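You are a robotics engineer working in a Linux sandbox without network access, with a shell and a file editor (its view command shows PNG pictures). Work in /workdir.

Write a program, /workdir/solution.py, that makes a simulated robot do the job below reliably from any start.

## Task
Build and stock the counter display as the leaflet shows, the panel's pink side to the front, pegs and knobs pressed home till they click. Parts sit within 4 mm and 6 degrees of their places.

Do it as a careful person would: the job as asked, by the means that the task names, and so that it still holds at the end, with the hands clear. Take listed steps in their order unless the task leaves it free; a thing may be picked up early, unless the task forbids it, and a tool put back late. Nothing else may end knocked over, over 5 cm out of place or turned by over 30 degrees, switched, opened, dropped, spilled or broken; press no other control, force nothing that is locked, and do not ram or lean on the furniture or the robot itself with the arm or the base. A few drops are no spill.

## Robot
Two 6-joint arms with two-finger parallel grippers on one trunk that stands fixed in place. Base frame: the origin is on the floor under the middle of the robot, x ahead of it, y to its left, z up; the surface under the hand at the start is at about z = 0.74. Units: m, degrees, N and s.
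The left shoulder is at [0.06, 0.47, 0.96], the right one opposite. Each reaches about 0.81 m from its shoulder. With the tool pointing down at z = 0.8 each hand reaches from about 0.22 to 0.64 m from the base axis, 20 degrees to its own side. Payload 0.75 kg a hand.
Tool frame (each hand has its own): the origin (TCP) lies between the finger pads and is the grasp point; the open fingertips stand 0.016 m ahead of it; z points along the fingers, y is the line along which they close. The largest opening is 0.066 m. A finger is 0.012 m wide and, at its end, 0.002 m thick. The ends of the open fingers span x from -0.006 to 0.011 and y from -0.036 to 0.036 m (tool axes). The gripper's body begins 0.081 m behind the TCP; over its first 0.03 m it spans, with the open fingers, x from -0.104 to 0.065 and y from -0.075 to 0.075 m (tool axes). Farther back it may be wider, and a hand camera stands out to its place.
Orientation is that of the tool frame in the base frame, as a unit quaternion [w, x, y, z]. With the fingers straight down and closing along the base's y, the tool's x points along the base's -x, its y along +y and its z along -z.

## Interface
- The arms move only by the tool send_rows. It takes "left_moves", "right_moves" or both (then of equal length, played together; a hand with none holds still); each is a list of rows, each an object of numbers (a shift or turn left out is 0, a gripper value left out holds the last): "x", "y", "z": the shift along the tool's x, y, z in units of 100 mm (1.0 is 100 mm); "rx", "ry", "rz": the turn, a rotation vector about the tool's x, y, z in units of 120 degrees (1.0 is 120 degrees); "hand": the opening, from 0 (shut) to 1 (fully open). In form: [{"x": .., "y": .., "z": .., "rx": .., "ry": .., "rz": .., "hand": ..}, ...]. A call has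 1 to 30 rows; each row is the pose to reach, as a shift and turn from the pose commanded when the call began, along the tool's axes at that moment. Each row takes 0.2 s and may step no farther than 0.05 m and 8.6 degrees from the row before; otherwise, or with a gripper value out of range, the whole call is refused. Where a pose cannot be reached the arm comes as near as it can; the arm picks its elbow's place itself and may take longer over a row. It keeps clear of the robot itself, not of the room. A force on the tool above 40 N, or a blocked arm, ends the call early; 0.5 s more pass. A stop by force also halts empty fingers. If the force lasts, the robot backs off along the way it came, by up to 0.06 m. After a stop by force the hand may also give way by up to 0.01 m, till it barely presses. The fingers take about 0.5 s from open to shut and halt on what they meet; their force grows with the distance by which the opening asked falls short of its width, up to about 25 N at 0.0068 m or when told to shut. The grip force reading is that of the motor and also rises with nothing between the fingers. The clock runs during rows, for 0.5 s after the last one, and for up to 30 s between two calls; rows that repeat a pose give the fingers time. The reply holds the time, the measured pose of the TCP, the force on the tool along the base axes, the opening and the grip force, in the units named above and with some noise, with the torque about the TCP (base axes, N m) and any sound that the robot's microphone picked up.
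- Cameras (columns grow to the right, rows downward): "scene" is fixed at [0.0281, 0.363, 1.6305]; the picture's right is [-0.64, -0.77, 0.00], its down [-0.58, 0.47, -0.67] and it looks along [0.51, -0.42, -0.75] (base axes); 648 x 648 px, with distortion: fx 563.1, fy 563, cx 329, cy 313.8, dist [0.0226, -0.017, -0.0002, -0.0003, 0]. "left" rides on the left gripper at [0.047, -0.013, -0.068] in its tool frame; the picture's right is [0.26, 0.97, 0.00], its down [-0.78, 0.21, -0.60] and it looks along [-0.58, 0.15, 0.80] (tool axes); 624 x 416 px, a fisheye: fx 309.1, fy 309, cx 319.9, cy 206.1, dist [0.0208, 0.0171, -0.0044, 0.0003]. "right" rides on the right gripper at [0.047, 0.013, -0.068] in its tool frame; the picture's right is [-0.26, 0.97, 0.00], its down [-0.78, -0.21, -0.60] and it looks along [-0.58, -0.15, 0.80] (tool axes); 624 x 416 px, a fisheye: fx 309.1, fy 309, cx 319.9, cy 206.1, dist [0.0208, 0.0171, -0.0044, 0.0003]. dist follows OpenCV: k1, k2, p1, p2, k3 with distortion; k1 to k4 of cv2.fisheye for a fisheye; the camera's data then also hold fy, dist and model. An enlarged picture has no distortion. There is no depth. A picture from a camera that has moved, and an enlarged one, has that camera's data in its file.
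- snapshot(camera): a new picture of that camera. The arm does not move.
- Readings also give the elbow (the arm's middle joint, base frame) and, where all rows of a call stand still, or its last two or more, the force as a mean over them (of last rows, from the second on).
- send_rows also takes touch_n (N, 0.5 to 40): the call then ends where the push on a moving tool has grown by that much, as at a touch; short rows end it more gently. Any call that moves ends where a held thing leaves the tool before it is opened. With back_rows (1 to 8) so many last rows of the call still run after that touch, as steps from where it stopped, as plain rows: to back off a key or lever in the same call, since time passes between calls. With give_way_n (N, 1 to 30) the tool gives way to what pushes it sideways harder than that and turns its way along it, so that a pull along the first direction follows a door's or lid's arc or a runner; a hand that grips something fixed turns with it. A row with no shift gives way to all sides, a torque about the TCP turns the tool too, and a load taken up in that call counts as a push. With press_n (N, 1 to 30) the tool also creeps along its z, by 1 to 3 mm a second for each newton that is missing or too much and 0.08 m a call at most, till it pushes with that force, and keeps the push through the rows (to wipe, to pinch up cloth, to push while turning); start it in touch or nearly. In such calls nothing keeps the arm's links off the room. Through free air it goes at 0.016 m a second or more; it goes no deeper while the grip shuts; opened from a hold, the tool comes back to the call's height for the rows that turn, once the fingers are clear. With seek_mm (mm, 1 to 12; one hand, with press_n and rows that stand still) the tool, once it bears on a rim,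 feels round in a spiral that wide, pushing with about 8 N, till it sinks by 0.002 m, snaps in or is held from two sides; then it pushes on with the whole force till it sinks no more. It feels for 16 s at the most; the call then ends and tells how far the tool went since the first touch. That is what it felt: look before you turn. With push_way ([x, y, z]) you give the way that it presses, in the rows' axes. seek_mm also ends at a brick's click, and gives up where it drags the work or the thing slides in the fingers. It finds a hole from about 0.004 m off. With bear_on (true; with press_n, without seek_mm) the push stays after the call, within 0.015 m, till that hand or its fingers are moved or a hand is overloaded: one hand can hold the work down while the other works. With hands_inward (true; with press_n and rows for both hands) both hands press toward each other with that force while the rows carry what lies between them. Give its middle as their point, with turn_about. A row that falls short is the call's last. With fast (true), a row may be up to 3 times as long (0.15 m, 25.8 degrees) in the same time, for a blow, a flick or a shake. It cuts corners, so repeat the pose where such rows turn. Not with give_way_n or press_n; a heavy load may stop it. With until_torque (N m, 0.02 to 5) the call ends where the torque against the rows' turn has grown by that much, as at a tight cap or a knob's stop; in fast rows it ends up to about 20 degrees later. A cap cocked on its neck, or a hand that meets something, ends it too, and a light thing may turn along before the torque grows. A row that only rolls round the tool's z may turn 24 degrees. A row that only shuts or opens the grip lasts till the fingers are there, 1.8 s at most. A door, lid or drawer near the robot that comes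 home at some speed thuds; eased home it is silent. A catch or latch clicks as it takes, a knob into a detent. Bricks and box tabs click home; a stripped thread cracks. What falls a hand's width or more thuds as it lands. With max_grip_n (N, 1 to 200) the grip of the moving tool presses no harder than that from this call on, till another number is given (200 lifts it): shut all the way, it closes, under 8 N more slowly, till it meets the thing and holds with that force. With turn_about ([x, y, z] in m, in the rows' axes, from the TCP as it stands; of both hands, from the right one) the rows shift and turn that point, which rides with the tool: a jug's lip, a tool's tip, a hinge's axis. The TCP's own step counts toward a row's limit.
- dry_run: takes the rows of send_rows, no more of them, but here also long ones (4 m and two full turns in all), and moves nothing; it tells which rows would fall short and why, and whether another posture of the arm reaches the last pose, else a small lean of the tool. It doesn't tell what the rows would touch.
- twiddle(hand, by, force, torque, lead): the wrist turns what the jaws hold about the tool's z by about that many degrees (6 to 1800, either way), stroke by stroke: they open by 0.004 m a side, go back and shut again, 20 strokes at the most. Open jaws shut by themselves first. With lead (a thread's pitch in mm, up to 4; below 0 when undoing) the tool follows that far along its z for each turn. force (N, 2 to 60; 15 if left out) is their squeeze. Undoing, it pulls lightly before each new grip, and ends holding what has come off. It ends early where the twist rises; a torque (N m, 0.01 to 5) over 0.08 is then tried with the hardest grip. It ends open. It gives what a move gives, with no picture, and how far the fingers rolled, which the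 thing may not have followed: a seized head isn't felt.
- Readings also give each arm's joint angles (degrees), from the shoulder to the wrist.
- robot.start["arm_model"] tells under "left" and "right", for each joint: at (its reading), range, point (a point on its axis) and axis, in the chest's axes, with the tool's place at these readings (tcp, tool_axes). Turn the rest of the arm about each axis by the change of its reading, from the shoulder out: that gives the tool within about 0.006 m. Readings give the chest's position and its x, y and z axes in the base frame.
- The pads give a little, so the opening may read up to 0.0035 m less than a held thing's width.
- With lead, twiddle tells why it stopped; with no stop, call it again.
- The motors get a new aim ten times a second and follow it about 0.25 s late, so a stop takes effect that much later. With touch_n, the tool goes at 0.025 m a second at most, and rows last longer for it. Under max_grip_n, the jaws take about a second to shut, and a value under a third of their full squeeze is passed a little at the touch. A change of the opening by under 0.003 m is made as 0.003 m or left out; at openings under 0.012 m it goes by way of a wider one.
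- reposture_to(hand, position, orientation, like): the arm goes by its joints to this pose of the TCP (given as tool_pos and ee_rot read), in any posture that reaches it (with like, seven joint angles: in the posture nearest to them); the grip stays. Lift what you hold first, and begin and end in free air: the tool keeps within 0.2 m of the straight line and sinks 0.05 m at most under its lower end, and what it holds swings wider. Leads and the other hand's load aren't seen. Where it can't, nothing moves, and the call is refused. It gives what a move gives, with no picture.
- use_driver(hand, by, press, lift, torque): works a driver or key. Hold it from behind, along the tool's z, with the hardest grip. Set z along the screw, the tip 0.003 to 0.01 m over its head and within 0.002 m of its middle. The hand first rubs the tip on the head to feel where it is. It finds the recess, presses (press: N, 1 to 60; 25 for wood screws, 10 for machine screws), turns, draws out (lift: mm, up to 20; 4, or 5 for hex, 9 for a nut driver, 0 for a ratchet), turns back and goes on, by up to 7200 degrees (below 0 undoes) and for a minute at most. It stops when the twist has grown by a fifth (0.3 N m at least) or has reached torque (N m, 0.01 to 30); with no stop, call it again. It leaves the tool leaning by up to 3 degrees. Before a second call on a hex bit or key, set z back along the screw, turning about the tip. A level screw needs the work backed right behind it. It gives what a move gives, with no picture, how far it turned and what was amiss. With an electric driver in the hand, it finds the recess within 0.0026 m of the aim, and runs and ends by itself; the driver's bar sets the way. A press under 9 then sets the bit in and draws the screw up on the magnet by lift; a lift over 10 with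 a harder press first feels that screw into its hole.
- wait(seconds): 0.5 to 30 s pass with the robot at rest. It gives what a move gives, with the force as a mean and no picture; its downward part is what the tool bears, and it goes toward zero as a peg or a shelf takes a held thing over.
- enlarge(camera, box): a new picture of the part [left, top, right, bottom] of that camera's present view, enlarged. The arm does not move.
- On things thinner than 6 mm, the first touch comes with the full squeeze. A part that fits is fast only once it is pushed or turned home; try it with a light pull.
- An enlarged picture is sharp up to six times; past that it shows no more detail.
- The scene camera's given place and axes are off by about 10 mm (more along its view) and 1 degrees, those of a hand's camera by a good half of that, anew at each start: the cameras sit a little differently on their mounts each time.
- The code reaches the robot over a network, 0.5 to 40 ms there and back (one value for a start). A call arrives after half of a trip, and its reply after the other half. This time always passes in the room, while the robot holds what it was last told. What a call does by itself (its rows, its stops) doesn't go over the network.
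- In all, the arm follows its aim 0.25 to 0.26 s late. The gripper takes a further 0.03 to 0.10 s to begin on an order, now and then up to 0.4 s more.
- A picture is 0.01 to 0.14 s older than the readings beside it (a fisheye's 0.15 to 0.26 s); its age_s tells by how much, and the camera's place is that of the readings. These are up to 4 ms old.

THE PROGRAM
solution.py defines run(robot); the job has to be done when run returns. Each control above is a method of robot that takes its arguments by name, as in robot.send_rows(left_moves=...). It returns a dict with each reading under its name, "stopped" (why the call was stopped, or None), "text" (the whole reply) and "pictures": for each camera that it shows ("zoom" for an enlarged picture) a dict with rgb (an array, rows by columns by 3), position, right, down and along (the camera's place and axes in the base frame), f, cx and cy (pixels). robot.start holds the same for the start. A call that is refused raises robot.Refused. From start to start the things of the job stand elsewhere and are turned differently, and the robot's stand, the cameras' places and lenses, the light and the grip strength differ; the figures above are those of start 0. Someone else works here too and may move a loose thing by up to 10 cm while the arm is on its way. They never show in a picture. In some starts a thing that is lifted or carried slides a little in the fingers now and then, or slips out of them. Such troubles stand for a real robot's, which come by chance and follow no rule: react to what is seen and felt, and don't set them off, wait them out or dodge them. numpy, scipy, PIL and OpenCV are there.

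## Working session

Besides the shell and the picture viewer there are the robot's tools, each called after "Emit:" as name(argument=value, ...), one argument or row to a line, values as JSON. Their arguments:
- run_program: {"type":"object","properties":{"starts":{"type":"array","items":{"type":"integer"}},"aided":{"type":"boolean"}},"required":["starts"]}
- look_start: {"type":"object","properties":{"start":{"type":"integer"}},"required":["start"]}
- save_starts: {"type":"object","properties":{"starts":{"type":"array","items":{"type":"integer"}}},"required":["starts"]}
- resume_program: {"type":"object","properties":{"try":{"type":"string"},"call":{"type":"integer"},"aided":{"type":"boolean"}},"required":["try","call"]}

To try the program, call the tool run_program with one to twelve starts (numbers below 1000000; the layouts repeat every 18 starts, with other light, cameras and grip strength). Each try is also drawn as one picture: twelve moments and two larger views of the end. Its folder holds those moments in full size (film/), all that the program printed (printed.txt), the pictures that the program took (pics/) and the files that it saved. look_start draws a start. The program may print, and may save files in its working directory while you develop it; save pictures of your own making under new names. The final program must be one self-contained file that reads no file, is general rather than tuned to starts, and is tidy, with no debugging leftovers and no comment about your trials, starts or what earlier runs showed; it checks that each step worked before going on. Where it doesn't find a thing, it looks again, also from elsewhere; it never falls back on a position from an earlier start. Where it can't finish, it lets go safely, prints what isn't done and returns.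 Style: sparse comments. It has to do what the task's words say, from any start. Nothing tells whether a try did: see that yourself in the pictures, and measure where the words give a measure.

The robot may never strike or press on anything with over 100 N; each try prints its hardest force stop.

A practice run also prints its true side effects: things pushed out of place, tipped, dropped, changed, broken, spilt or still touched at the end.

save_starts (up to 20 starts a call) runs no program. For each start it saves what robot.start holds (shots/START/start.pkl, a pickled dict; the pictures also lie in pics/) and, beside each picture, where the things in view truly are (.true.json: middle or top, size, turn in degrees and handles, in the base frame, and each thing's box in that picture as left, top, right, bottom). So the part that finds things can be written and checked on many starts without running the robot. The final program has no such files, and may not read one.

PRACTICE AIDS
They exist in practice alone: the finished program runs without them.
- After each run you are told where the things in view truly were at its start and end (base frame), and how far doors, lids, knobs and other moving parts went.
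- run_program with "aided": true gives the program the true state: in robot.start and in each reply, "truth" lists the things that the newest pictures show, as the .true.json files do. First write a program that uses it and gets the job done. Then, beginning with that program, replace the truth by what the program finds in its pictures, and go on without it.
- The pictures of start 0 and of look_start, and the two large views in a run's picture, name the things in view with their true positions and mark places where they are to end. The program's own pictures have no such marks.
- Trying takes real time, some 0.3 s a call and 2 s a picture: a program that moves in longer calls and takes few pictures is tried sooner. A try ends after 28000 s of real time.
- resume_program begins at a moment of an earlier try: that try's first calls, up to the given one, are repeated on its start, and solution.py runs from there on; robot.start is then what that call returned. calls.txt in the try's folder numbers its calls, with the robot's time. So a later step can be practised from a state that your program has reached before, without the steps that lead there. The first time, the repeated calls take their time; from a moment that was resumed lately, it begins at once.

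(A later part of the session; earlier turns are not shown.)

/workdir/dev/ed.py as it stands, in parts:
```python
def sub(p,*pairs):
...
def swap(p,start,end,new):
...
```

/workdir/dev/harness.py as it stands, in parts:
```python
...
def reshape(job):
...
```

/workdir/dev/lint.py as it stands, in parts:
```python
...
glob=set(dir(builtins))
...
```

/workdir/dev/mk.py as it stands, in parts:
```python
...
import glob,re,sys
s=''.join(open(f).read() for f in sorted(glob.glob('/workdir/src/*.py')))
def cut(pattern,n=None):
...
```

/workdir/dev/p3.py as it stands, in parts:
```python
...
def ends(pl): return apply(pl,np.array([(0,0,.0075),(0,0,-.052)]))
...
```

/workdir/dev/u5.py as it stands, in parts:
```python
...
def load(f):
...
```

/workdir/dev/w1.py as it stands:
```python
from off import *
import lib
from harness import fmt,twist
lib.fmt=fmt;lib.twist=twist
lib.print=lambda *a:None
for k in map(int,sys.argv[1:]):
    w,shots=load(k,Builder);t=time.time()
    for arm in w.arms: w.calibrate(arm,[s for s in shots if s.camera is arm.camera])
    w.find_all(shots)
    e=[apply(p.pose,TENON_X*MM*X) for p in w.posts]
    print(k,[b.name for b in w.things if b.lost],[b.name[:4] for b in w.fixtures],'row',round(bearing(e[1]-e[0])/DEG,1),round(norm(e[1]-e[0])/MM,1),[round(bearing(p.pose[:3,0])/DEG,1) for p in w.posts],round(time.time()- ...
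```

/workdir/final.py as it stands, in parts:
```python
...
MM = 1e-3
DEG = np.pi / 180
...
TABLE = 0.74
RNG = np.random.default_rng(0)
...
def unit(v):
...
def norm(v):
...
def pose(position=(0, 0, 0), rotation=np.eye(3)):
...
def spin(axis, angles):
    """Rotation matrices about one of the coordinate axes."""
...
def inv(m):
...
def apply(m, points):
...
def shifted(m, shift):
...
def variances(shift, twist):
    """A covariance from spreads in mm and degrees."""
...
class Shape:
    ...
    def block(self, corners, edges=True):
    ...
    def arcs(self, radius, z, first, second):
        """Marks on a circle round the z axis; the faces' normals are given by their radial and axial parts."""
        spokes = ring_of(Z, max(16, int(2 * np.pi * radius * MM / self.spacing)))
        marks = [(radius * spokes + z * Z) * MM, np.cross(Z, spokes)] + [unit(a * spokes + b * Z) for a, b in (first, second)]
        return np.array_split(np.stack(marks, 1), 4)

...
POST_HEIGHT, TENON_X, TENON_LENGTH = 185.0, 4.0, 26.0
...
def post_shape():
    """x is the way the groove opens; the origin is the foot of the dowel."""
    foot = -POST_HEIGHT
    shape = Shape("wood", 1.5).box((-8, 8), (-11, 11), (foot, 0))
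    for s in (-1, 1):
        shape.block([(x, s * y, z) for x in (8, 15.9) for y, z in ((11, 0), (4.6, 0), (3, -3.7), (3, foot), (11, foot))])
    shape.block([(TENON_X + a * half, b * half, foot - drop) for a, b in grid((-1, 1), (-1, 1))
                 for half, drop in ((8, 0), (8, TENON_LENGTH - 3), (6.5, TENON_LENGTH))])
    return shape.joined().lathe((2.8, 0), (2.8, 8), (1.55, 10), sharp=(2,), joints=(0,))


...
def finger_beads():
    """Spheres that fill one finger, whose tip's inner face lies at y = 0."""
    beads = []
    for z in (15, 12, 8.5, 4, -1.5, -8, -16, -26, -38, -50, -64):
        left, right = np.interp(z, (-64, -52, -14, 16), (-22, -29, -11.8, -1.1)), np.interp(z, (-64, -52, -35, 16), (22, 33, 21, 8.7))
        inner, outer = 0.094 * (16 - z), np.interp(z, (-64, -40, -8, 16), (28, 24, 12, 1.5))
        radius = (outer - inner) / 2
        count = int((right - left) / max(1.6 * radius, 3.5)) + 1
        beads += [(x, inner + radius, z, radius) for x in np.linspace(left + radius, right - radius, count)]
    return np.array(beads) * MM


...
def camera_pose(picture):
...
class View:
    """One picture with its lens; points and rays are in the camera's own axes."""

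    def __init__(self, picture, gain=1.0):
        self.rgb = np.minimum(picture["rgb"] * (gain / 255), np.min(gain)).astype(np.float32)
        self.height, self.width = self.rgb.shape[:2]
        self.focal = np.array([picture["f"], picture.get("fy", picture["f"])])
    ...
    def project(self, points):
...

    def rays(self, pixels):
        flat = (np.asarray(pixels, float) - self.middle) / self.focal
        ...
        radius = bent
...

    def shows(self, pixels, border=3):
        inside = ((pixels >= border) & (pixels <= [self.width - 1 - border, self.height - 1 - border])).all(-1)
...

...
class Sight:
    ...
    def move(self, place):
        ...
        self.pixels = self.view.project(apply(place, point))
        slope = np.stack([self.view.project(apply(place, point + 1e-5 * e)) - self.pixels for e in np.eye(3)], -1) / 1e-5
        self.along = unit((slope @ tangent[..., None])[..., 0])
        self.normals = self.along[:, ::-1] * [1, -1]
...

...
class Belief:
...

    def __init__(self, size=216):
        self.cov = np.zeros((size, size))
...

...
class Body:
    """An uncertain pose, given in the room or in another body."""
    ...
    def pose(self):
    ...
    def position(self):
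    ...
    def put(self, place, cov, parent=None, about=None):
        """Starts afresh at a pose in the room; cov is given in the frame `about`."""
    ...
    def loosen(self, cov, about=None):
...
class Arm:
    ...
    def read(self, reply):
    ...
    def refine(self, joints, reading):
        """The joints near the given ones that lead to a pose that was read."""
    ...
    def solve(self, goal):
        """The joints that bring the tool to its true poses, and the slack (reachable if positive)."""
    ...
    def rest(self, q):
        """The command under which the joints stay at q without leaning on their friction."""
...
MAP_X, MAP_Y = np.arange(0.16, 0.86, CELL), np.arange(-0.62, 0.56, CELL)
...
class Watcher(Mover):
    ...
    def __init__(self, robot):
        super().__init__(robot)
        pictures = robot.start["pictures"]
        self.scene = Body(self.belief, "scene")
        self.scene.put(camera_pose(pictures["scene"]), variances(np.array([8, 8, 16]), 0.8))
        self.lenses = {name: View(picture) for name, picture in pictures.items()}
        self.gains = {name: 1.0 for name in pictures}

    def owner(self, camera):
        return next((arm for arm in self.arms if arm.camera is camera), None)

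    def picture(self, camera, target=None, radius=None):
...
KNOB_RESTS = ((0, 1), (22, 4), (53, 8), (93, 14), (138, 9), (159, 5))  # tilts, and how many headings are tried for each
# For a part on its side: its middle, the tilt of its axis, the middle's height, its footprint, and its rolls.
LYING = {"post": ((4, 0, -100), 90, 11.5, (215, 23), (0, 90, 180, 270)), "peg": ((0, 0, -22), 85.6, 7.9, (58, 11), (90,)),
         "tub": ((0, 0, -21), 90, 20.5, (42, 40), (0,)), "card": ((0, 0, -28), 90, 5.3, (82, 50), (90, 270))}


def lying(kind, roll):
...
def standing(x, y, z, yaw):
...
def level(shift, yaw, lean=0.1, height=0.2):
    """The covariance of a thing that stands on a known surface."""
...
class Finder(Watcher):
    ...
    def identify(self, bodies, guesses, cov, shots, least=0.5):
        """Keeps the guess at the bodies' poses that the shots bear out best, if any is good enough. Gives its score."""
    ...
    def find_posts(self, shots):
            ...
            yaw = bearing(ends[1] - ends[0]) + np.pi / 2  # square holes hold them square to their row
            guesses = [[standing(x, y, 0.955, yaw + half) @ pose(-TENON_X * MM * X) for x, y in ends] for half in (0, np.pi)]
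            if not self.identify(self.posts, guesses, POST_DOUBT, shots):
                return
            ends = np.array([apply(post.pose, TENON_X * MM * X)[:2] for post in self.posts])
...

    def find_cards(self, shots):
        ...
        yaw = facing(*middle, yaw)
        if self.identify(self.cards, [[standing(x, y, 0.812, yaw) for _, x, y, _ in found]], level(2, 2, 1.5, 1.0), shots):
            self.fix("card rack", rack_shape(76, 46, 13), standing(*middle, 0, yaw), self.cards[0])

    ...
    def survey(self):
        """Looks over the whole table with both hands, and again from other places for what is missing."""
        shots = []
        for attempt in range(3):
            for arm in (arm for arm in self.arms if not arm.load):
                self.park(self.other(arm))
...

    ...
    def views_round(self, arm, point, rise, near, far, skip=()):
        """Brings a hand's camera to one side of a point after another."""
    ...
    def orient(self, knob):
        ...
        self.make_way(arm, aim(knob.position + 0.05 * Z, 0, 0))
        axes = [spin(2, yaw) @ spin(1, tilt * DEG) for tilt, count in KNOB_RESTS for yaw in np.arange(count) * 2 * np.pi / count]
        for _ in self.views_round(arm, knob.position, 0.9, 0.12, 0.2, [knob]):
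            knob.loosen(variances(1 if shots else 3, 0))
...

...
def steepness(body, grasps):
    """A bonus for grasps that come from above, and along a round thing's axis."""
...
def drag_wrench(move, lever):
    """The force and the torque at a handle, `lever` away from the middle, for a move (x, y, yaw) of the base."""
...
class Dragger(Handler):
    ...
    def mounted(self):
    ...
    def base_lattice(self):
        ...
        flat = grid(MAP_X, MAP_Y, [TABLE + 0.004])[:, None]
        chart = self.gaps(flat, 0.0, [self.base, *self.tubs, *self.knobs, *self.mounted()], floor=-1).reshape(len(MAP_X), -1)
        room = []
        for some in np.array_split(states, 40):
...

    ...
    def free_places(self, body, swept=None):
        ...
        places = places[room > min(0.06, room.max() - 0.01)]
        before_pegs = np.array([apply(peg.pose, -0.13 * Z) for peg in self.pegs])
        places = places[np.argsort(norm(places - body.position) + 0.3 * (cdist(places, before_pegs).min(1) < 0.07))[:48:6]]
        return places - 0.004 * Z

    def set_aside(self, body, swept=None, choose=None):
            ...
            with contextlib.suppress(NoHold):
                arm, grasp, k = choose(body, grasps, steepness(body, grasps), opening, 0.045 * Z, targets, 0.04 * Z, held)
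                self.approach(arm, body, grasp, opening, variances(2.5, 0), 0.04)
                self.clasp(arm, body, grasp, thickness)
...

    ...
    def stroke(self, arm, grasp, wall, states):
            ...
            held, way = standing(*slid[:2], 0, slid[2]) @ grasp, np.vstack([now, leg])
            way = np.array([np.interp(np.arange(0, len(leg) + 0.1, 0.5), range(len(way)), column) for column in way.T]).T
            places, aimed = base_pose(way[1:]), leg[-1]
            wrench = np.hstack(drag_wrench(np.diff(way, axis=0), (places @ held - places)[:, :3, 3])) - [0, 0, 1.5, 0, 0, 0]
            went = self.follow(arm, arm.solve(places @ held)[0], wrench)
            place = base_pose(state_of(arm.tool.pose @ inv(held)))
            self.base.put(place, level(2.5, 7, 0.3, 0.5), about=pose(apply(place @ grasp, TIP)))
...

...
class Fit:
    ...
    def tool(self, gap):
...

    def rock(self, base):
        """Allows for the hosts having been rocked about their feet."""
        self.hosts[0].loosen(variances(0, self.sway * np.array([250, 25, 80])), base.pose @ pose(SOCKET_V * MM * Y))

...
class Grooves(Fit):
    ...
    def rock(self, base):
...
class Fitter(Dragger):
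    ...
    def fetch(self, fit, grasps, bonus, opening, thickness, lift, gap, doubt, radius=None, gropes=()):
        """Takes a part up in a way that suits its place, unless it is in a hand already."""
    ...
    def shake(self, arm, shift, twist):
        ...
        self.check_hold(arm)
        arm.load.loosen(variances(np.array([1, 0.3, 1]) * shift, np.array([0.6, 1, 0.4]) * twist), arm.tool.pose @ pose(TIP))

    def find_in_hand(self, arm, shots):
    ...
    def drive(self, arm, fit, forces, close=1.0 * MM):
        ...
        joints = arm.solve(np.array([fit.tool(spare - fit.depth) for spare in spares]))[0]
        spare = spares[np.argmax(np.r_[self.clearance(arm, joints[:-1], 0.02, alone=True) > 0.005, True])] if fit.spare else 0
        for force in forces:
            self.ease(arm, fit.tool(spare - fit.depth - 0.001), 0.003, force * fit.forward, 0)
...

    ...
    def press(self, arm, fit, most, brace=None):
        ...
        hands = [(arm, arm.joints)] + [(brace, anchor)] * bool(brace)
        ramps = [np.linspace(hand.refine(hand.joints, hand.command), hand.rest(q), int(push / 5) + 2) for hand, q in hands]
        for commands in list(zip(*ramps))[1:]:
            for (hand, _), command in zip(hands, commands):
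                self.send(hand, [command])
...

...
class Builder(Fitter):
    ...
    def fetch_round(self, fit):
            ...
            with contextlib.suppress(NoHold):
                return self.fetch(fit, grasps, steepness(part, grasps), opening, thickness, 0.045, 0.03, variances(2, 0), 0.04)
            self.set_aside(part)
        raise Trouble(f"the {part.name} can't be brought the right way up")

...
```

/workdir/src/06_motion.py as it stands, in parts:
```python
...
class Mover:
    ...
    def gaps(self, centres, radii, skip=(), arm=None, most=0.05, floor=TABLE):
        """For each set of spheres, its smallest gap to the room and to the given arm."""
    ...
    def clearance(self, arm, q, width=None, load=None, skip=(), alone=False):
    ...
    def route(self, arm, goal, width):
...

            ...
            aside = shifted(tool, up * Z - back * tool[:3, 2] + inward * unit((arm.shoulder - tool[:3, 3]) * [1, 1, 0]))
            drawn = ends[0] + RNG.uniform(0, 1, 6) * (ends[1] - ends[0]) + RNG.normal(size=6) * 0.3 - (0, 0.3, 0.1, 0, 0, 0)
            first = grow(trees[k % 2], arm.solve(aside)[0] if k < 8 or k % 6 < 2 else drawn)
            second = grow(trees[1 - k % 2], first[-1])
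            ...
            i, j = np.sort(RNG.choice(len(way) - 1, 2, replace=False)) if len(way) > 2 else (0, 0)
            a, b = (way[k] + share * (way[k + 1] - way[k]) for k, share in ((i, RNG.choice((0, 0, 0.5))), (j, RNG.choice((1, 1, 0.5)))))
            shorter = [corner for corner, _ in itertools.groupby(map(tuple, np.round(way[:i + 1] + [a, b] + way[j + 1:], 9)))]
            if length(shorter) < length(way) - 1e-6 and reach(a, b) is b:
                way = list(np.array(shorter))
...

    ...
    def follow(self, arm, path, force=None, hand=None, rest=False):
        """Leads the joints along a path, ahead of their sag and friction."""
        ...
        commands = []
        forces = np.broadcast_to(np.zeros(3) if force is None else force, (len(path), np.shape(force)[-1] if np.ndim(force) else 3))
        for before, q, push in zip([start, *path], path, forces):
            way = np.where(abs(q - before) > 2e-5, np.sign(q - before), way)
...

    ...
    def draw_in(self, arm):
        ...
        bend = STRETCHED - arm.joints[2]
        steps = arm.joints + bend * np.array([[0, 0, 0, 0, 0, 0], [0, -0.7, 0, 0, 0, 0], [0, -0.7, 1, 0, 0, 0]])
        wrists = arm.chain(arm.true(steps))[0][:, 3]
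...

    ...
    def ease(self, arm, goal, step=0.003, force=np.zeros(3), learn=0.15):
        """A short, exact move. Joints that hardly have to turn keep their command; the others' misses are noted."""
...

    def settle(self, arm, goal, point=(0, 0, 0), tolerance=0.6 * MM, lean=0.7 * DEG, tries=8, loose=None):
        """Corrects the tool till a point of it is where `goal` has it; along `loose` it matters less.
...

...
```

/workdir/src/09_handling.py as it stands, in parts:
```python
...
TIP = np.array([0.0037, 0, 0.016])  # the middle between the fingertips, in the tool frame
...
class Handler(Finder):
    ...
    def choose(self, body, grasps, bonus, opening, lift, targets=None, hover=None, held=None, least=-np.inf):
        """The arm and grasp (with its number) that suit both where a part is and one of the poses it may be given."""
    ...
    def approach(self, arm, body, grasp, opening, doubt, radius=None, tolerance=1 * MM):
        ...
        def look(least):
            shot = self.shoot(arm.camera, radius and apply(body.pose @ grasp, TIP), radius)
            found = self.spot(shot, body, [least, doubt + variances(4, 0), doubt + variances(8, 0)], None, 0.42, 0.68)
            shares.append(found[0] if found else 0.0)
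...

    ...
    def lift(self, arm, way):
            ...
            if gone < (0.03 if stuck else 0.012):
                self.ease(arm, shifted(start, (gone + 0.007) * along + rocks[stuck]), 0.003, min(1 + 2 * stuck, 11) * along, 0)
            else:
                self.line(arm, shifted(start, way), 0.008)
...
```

```bash
cd /workdir && cat > /tmp/e.py <<'EOF'
from ed import *
import re,glob
for f in glob.glob('/workdir/src/*.py'):
    s=open(f).read();out=[]
    for l in s.split('\n'):
        if 'variances(' in l and 'print(' not in l:
            l=re.sub(r'np\.array\(\[([^\[\]]*)\]\)(?=[,)])',lambda m:'('+m[1]+')',l) if '* np.array' not in l else l
        out.append(l)
    open(f,'w').write('\n'.join(out))
sub('01_math.py',('''        marks = [(radius * spokes + z * Z) * MM, np.cross(Z, spokes)] + [unit(a * spokes + b * Z) for a, b in (first, second)]
        return np.array_split(np.stack(marks, 1), 4)''','''        normals = [unit(a * spokes + b * Z) for a, b in (first, second)]
        return np.array_split(np.stack([(radius * spokes + z * Z) * MM, np.cross(Z, spokes), *normals], 1), 4)'''))
sub('02_parts.py',('''    for s in (-1, 1):
        shape.block([(x, s * y, z) for x in (8, 15.9) for y, z in ((11, 0), (4.6, 0), (3, -3.7), (3, foot), (11, foot))])
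''','''    cheek = (11, 0), (4.6, 0), (3, -3.7), (3, foot), (11, foot)
    for side in (-1, 1):
        shape.block([(x, side * y, z) for x in (8, 15.9) for y, z in cheek])
'''),
('''        left, right = np.interp(z, (-64, -52, -14, 16), (-22, -29, -11.8, -1.1)), np.interp(z, (-64, -52, -35, 16), (22, 33, 21, 8.7))
''','''        left = np.interp(z, (-64, -52, -14, 16), (-22, -29, -11.8, -1.1))
        right = np.interp(z, (-64, -52, -35, 16), (22, 33, 21, 8.7))
'''))
swap('03_vision.py','    def rays(','    def shows(','')
sub('03_vision.py',('points and rays are in','points are in'),
('''        slope = np.stack([self.view.project(apply(place, point + 1e-5 * e)) - self.pixels for e in np.eye(3)], -1) / 1e-5
''','''        slope = np.stack([self.view.project(apply(place, point + 1e-5 * e)) - self.pixels for e in (X, Y, Z)], -1) * 1e5
'''))
sub('06_motion.py',
('''            drawn = ends[0] + RNG.uniform(0, 1, 6) * (ends[1] - ends[0]) + RNG.normal(size=6) * 0.3 - (0, 0.3, 0.1, 0, 0, 0)
''','''            drawn = ends[0] + RNG.uniform(0, 1, 6) * (ends[1] - ends[0]) + RNG.normal((0, -0.3, -0.1, 0, 0, 0), 0.3)
'''),
('''            a, b = (way[k] + share * (way[k + 1] - way[k]) for k, share in ((i, RNG.choice((0, 0, 0.5))), (j, RNG.choice((1, 1, 0.5)))))
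            shorter = [corner for corner, _ in itertools.groupby(map(tuple, np.round(way[:i + 1] + [a, b] + way[j + 1:], 9)))]
''','''            a = way[i] + RNG.choice((0, 0, 0.5)) * (way[i + 1] - way[i])
            b = way[j] + RNG.choice((1, 1, 0.5)) * (way[j + 1] - way[j])
            corners = np.round(way[:i + 1] + [a, b] + way[j + 1:], 9)
            shorter = [corner for corner, _ in itertools.groupby(map(tuple, corners))]
'''),
('''        forces = np.broadcast_to(np.zeros(3) if force is None else force, (len(path), np.shape(force)[-1] if np.ndim(force) else 3))
''','''        forces = np.zeros((len(path), 1)) + (np.zeros(3) if force is None else force)
'''),
('point=(0, 0, 0), tolerance=0.6 * MM, lean=0.7 * DEG, tries=8, loose=None','point, tolerance, lean, tries, loose=None'))
sub('08_finding.py',
('''LYING = {"post": ((4, 0, -100), 90, 11.5, (215, 23), (0, 90, 180, 270)), "peg": ((0, 0, -22), 85.6, 7.9, (58, 11), (90,)),
         "tub": ((0, 0, -21), 90, 20.5, (42, 40), (0,)), "card": ((0, 0, -28), 90, 5.3, (82, 50), (90, 270))}''',
'''LYING = {"post": ((4, 0, -100), 90, 11.5, (215, 23), (0, 90, 180, 270)),
         "peg": ((0, 0, -22), 85.6, 7.9, (58, 11), (90,)),
         "tub": ((0, 0, -21), 90, 20.5, (42, 40), (0,)),
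         "card": ((0, 0, -28), 90, 5.3, (82, 50), (90, 270))}'''),
('''            guesses = [[standing(x, y, 0.955, yaw + half) @ pose(-TENON_X * MM * X) for x, y in ends] for half in (0, np.pi)]
''','''            guesses = [[standing(x, y, 0.955, yaw + half) @ pose(-TENON_X * MM * X) for x, y in ends]
                       for half in (0, np.pi)]
'''),
('''        if self.identify(self.cards, [[standing(x, y, 0.812, yaw) for _, x, y, _ in found]], level(2, 2, 1.5, 1.0), shots):
''','''        guess = [standing(x, y, 0.812, yaw) for _, x, y, _ in found]
        if self.identify(self.cards, [guess], level(2, 2, 1.5, 1.0), shots):
'''),
('''        axes = [spin(2, yaw) @ spin(1, tilt * DEG) for tilt, count in KNOB_RESTS for yaw in np.arange(count) * 2 * np.pi / count]
''','''        axes = [spin(2, 2 * np.pi * k / count) @ spin(1, tilt * DEG) for tilt, count in KNOB_RESTS for k in range(count)]
'''),
('''                if self.identify([knob], [[pose(knob.position, axis)] for axis in axes], variances(1.5, (9, 9, 0)), shots):
''','''                guesses = [[pose(knob.position, axis)] for axis in axes]
                if self.identify([knob], guesses, variances(1.5, (9, 9, 0)), shots):
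'''),
('''        shots = []
        for _ in self.views_round(arm, np.r_[body.position[:2], (body.position[2] + TABLE) / 2], 1.2, 0.2, 0.32, [body]):
''','''        shots, below = [], np.r_[body.position[:2], (body.position[2] + TABLE) / 2]
        for _ in self.views_round(arm, below, 1.2, 0.2, 0.32, [body]):
'''))
sub('09_handling.py',
('''                self.ease(arm, shifted(start, (gone + 0.007) * along + rocks[stuck]), 0.003, min(1 + 2 * stuck, 11) * along, 0)
''','''                pull = min(1 + 2 * stuck, 11) * along
                self.ease(arm, shifted(start, (gone + 0.007) * along + rocks[stuck]), 0.003, pull, 0)
'''))
sub('10_base.py',
('''        chart = self.gaps(flat, 0.0, [self.base, *self.tubs, *self.knobs, *self.mounted()], floor=-1).reshape(len(MAP_X), -1)
''','''        movable = [self.base, *self.tubs, *self.knobs, *self.mounted()]
        chart = self.gaps(flat, 0.0, movable, floor=-1).reshape(len(MAP_X), -1)
'''),
('''        before_pegs = np.array([apply(peg.pose, -0.13 * Z) for peg in self.pegs])
        places = places[np.argsort(norm(places - body.position) + 0.3 * (cdist(places, before_pegs).min(1) < 0.07))[:48:6]]
        return places - 0.004 * Z
''','''        before_pegs = cdist(places, [apply(peg.pose, -0.13 * Z) for peg in self.pegs]).min(1) < 0.07
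        return places[np.argsort(norm(places - body.position) + 0.3 * before_pegs)[:48:6]] - 0.004 * Z
'''),
('''                arm, grasp, k = choose(body, grasps, steepness(body, grasps), opening, 0.045 * Z, targets, 0.04 * Z, held)
''','''                bonus = steepness(body, grasps)
                arm, grasp, k = choose(body, grasps, bonus, opening, 0.045 * Z, targets, 0.04 * Z, held)
'''),
('''            way = np.array([np.interp(np.arange(0, len(leg) + 0.1, 0.5), range(len(way)), column) for column in way.T]).T
''','''            way = np.insert(way, range(1, len(way)), (way[:-1] + way[1:]) / 2, axis=0)
'''),
('''            wrench = np.hstack(drag_wrench(np.diff(way, axis=0), (places @ held - places)[:, :3, 3])) - [0, 0, 1.5, 0, 0, 0]
            went = self.follow(arm, arm.solve(places @ held)[0], wrench)
''','''            force, torque = drag_wrench(np.diff(way, axis=0), (places @ held - places)[:, :3, 3])
            went = self.follow(arm, arm.solve(places @ held)[0], np.hstack([force - 1.5 * Z, torque]))
'''))
sub('11_mating.py',
('''        arm.load.loosen(variances(np.array([1, 0.3, 1]) * shift, np.array([0.6, 1, 0.4]) * twist), arm.tool.pose @ pose(TIP))
''','''        doubt = variances((shift, 0.3 * shift, shift), (0.6 * twist, twist, 0.4 * twist))
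        arm.load.loosen(doubt, arm.tool.pose @ pose(TIP))
'''),
('''        spare = spares[np.argmax(np.r_[self.clearance(arm, joints[:-1], 0.02, alone=True) > 0.005, True])] if fit.spare else 0
''','''        spare = spares[np.argmax((self.clearance(arm, joints, 0.02, alone=True) > 0.005) | (spares == spares[-1]))]
'''),
('''        ramps = [np.linspace(hand.refine(hand.joints, hand.command), hand.rest(q), int(push / 5) + 2) for hand, q in hands]
''','''        ramps = [np.linspace(hand.refine(hand.joints, hand.command), hand.rest(q), int(push / 5) + 2)
                 for hand, q in hands]
'''),
('''    def rock(self, base):
        for post''','''    def rock(self, _):
        for post'''))
sub('12_build.py',
('''        arm = self.fetch(fit, *grasps, 0.024, 0.010, 0.03, 0.02, variances((1.5, 0.7, 2.5), (0.7, 2, 0)), 0.04,
''','''        arm = self.fetch(fit, *grasps, 0.024, 0.010, 0.03, 0.02, variances((1.5, 0.7, 2.5), (0.7, 2, 0)), 0.04,
'''),
('''                return self.fetch(fit, grasps, steepness(part, grasps), opening, thickness, 0.045, 0.03, variances(2, 0), 0.04)
''','''                bonus = steepness(part, grasps)
                return self.fetch(fit, grasps, bonus, opening, thickness, 0.045, 0.03, variances(2, 0), 0.04)
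'''))
EOF
./py /tmp/e.py; diff -r src_071 src | grep '^>' | grep variances; for f in src/*.py; do awk -v f=$f 'length>120 && $0 !~ /print\("(  >|LEG|GRASP)/ {print f":"NR": "$0}' $f; done; ./py mk.py /workdir/final.py; ./py lint.py /workdir/final.py
```

```text
>         self.camera.put(self.tool.pose @ self.mount, variances((4.5, 4.5, 9), 0.45), self.tool)
>         self.scene.put(camera_pose(pictures["scene"]), variances((8, 8, 16), 0.8))
>     return variances((shift, shift, height), (lean, lean, yaw))
> POST_DOUBT, PEG_DOUBT = level(4, 1.5, 0.7, 1.0), variances((2.5, 0.7, 3), (1.5, 3, 0))
>             if self.identify([body], [[place] for place in self.haunts(body)], variances(4, 4), shots, 0.55):
>                 if self.identify([knob], guesses, variances(1.5, (9, 9, 0)), shots):
>         self.part.put(place, variances(*SEATING[self.part.kind][:2]), carrier)
>         doubt = variances((shift, 0.3 * shift, shift), (0.6 * twist, twist, 0.4 * twist))
>         doubts = [variances((0.3, 0.3, 2), 0.3), variances((1.5, 1.5, 3), 2),
>                   variances((1.5, 1.5, 5 + fit.spare / MM), 3)]
>         part.put(released, variances(1, 1))
>             sheet.put(goal, variances((2, 1, 1), (3, 0.2, 0.5)), about=foot)
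>         self.panel.put(foot @ pose(PANEL_HEIGHT * MM * Z), variances((1, 0.4, 0.2), (0.5, 0.1, 0.2)),
>         arm = self.fetch(fit, *grasps, 0.024, 0.010, 0.03, 0.02, variances((1.5, 0.7, 2.5), (0.7, 2, 0)), 0.04,
>                 return self.fetch(fit, grasps, bonus, opening, thickness, 0.045, 0.03, variances(2, 0), 0.04)
src/08_finding.py:283:         axes = [spin(2, 2 * np.pi * k / count) @ spin(1, tilt * DEG) for tilt, count in KNOB_RESTS for k in range(count)]
2853 lines 144955 chars; longest 121
unknown attrs [('Refused', 1062), ('Refused', 2824), ('Refused', 2831), ('Refused', 2837), ('enlarge', 1216), ('equations', 160), ('reposture_to', 1060), ('send_rows', 1027), ('snapshot', 1216), ('start', 912), ('start', 1198), ('stop', 638)]
never read ['run']
unused globals ['run']
long []
```

```bash
cd /workdir && grep -n "scene\|owner(" src/*.py; grep -n "scene" dev/harness.py dev/log.py dev/lib.py dev/dry.py dev/off.py | cut -c1-160
```

```text
src/07_looking.py:32:        self.scene = Body(self.belief, "scene")
src/07_looking.py:33:        self.scene.put(camera_pose(pictures["scene"]), variances((8, 8, 16), 0.8))
src/07_looking.py:37:    def owner(self, camera):
src/07_looking.py:51:        arm = self.owner(camera)
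dev/harness.py:112:        p=w.robot.snapshot(camera='scene');return str([[v for k,v in t.items() if k in('centre','yaw','tilt','foot_top_z')] for t in p.get('t
dev/off.py:11:    cams={'scene':w.scene,'left':w.left.camera,'right':w.right.camera}
```

```bash
cd /workdir && cat > /tmp/e.py <<'EOF'
from ed import *
sub('07_looking.py',
('''        pictures = robot.start["pictures"]
        self.scene = Body(self.belief, "scene")
        self.scene.put(camera_pose(pictures["scene"]), variances((8, 8, 16), 0.8))
        self.lenses = {name: View(picture) for name, picture in pictures.items()}
        self.gains = {name: 1.0 for name in pictures}

    def owner(self, camera):
        return next((arm for arm in self.arms if arm.camera is camera), None)
''','''        self.lenses = {arm.side: View(robot.start["pictures"][arm.side]) for arm in self.arms}
        self.gains = {arm.side: 1.0 for arm in self.arms}
'''),
('''        arm = self.owner(camera)
        if arm:
            arm.joints = arm.refine(arm.joints, camera_pose(picture) @ inv(arm.mount))
''','''        arm = self.left if camera is self.left.camera else self.right
        arm.joints = arm.refine(arm.joints, camera_pose(picture) @ inv(arm.mount))
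'''))
sub('04_belief.py',('size=216','size=210'))
sub('/workdir/dev/off.py',("'scene':w.scene,",""))
sub('08_finding.py',('''        axes = [spin(2, 2 * np.pi * k / count) @ spin(1, tilt * DEG) for tilt, count in KNOB_RESTS for k in range(count)]
''','''        axes = [spin(2, 2 * np.pi * k / n) @ spin(1, tilt * DEG) for tilt, n in KNOB_RESTS for k in range(n)]
'''))
EOF
./py /tmp/e.py; ./py mk.py /workdir/final.py; ./py lint.py /workdir/final.py; cp solution.py solution_dev.py; cat solution_dev.py; export OMP_NUM_THREADS=1; time ./py w1.py 52 2>&1 | tail -5; cp final.py solution.py
```

```text
2846 lines 144695 chars; longest 120
unknown attrs [('Refused', 1062), ('Refused', 2817), ('Refused', 2824), ('Refused', 2830), ('enlarge', 1210), ('equations', 160), ('reposture_to', 1060), ('send_rows', 1027), ('snapshot', 1210), ('start', 912), ('start', 1198), ('stop', 638)]
never read ['run']
unused globals ['run']
long []
import sys; sys.path.insert(0,'/workdir/dev')
from harness import *
def run(robot):
    w=begin(robot,Builder);lib.TRIES=5
    print(steps(w,w.steps()))
52 [] ['shee', 'post', 'card', 'peg ', 'leaf', 'knob'] row -90.1 69.7 [np.float64(179.5), np.float64(179.8)] 20
real	0m21.536s
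user	0m20.782s
sys	0m0.349s
```

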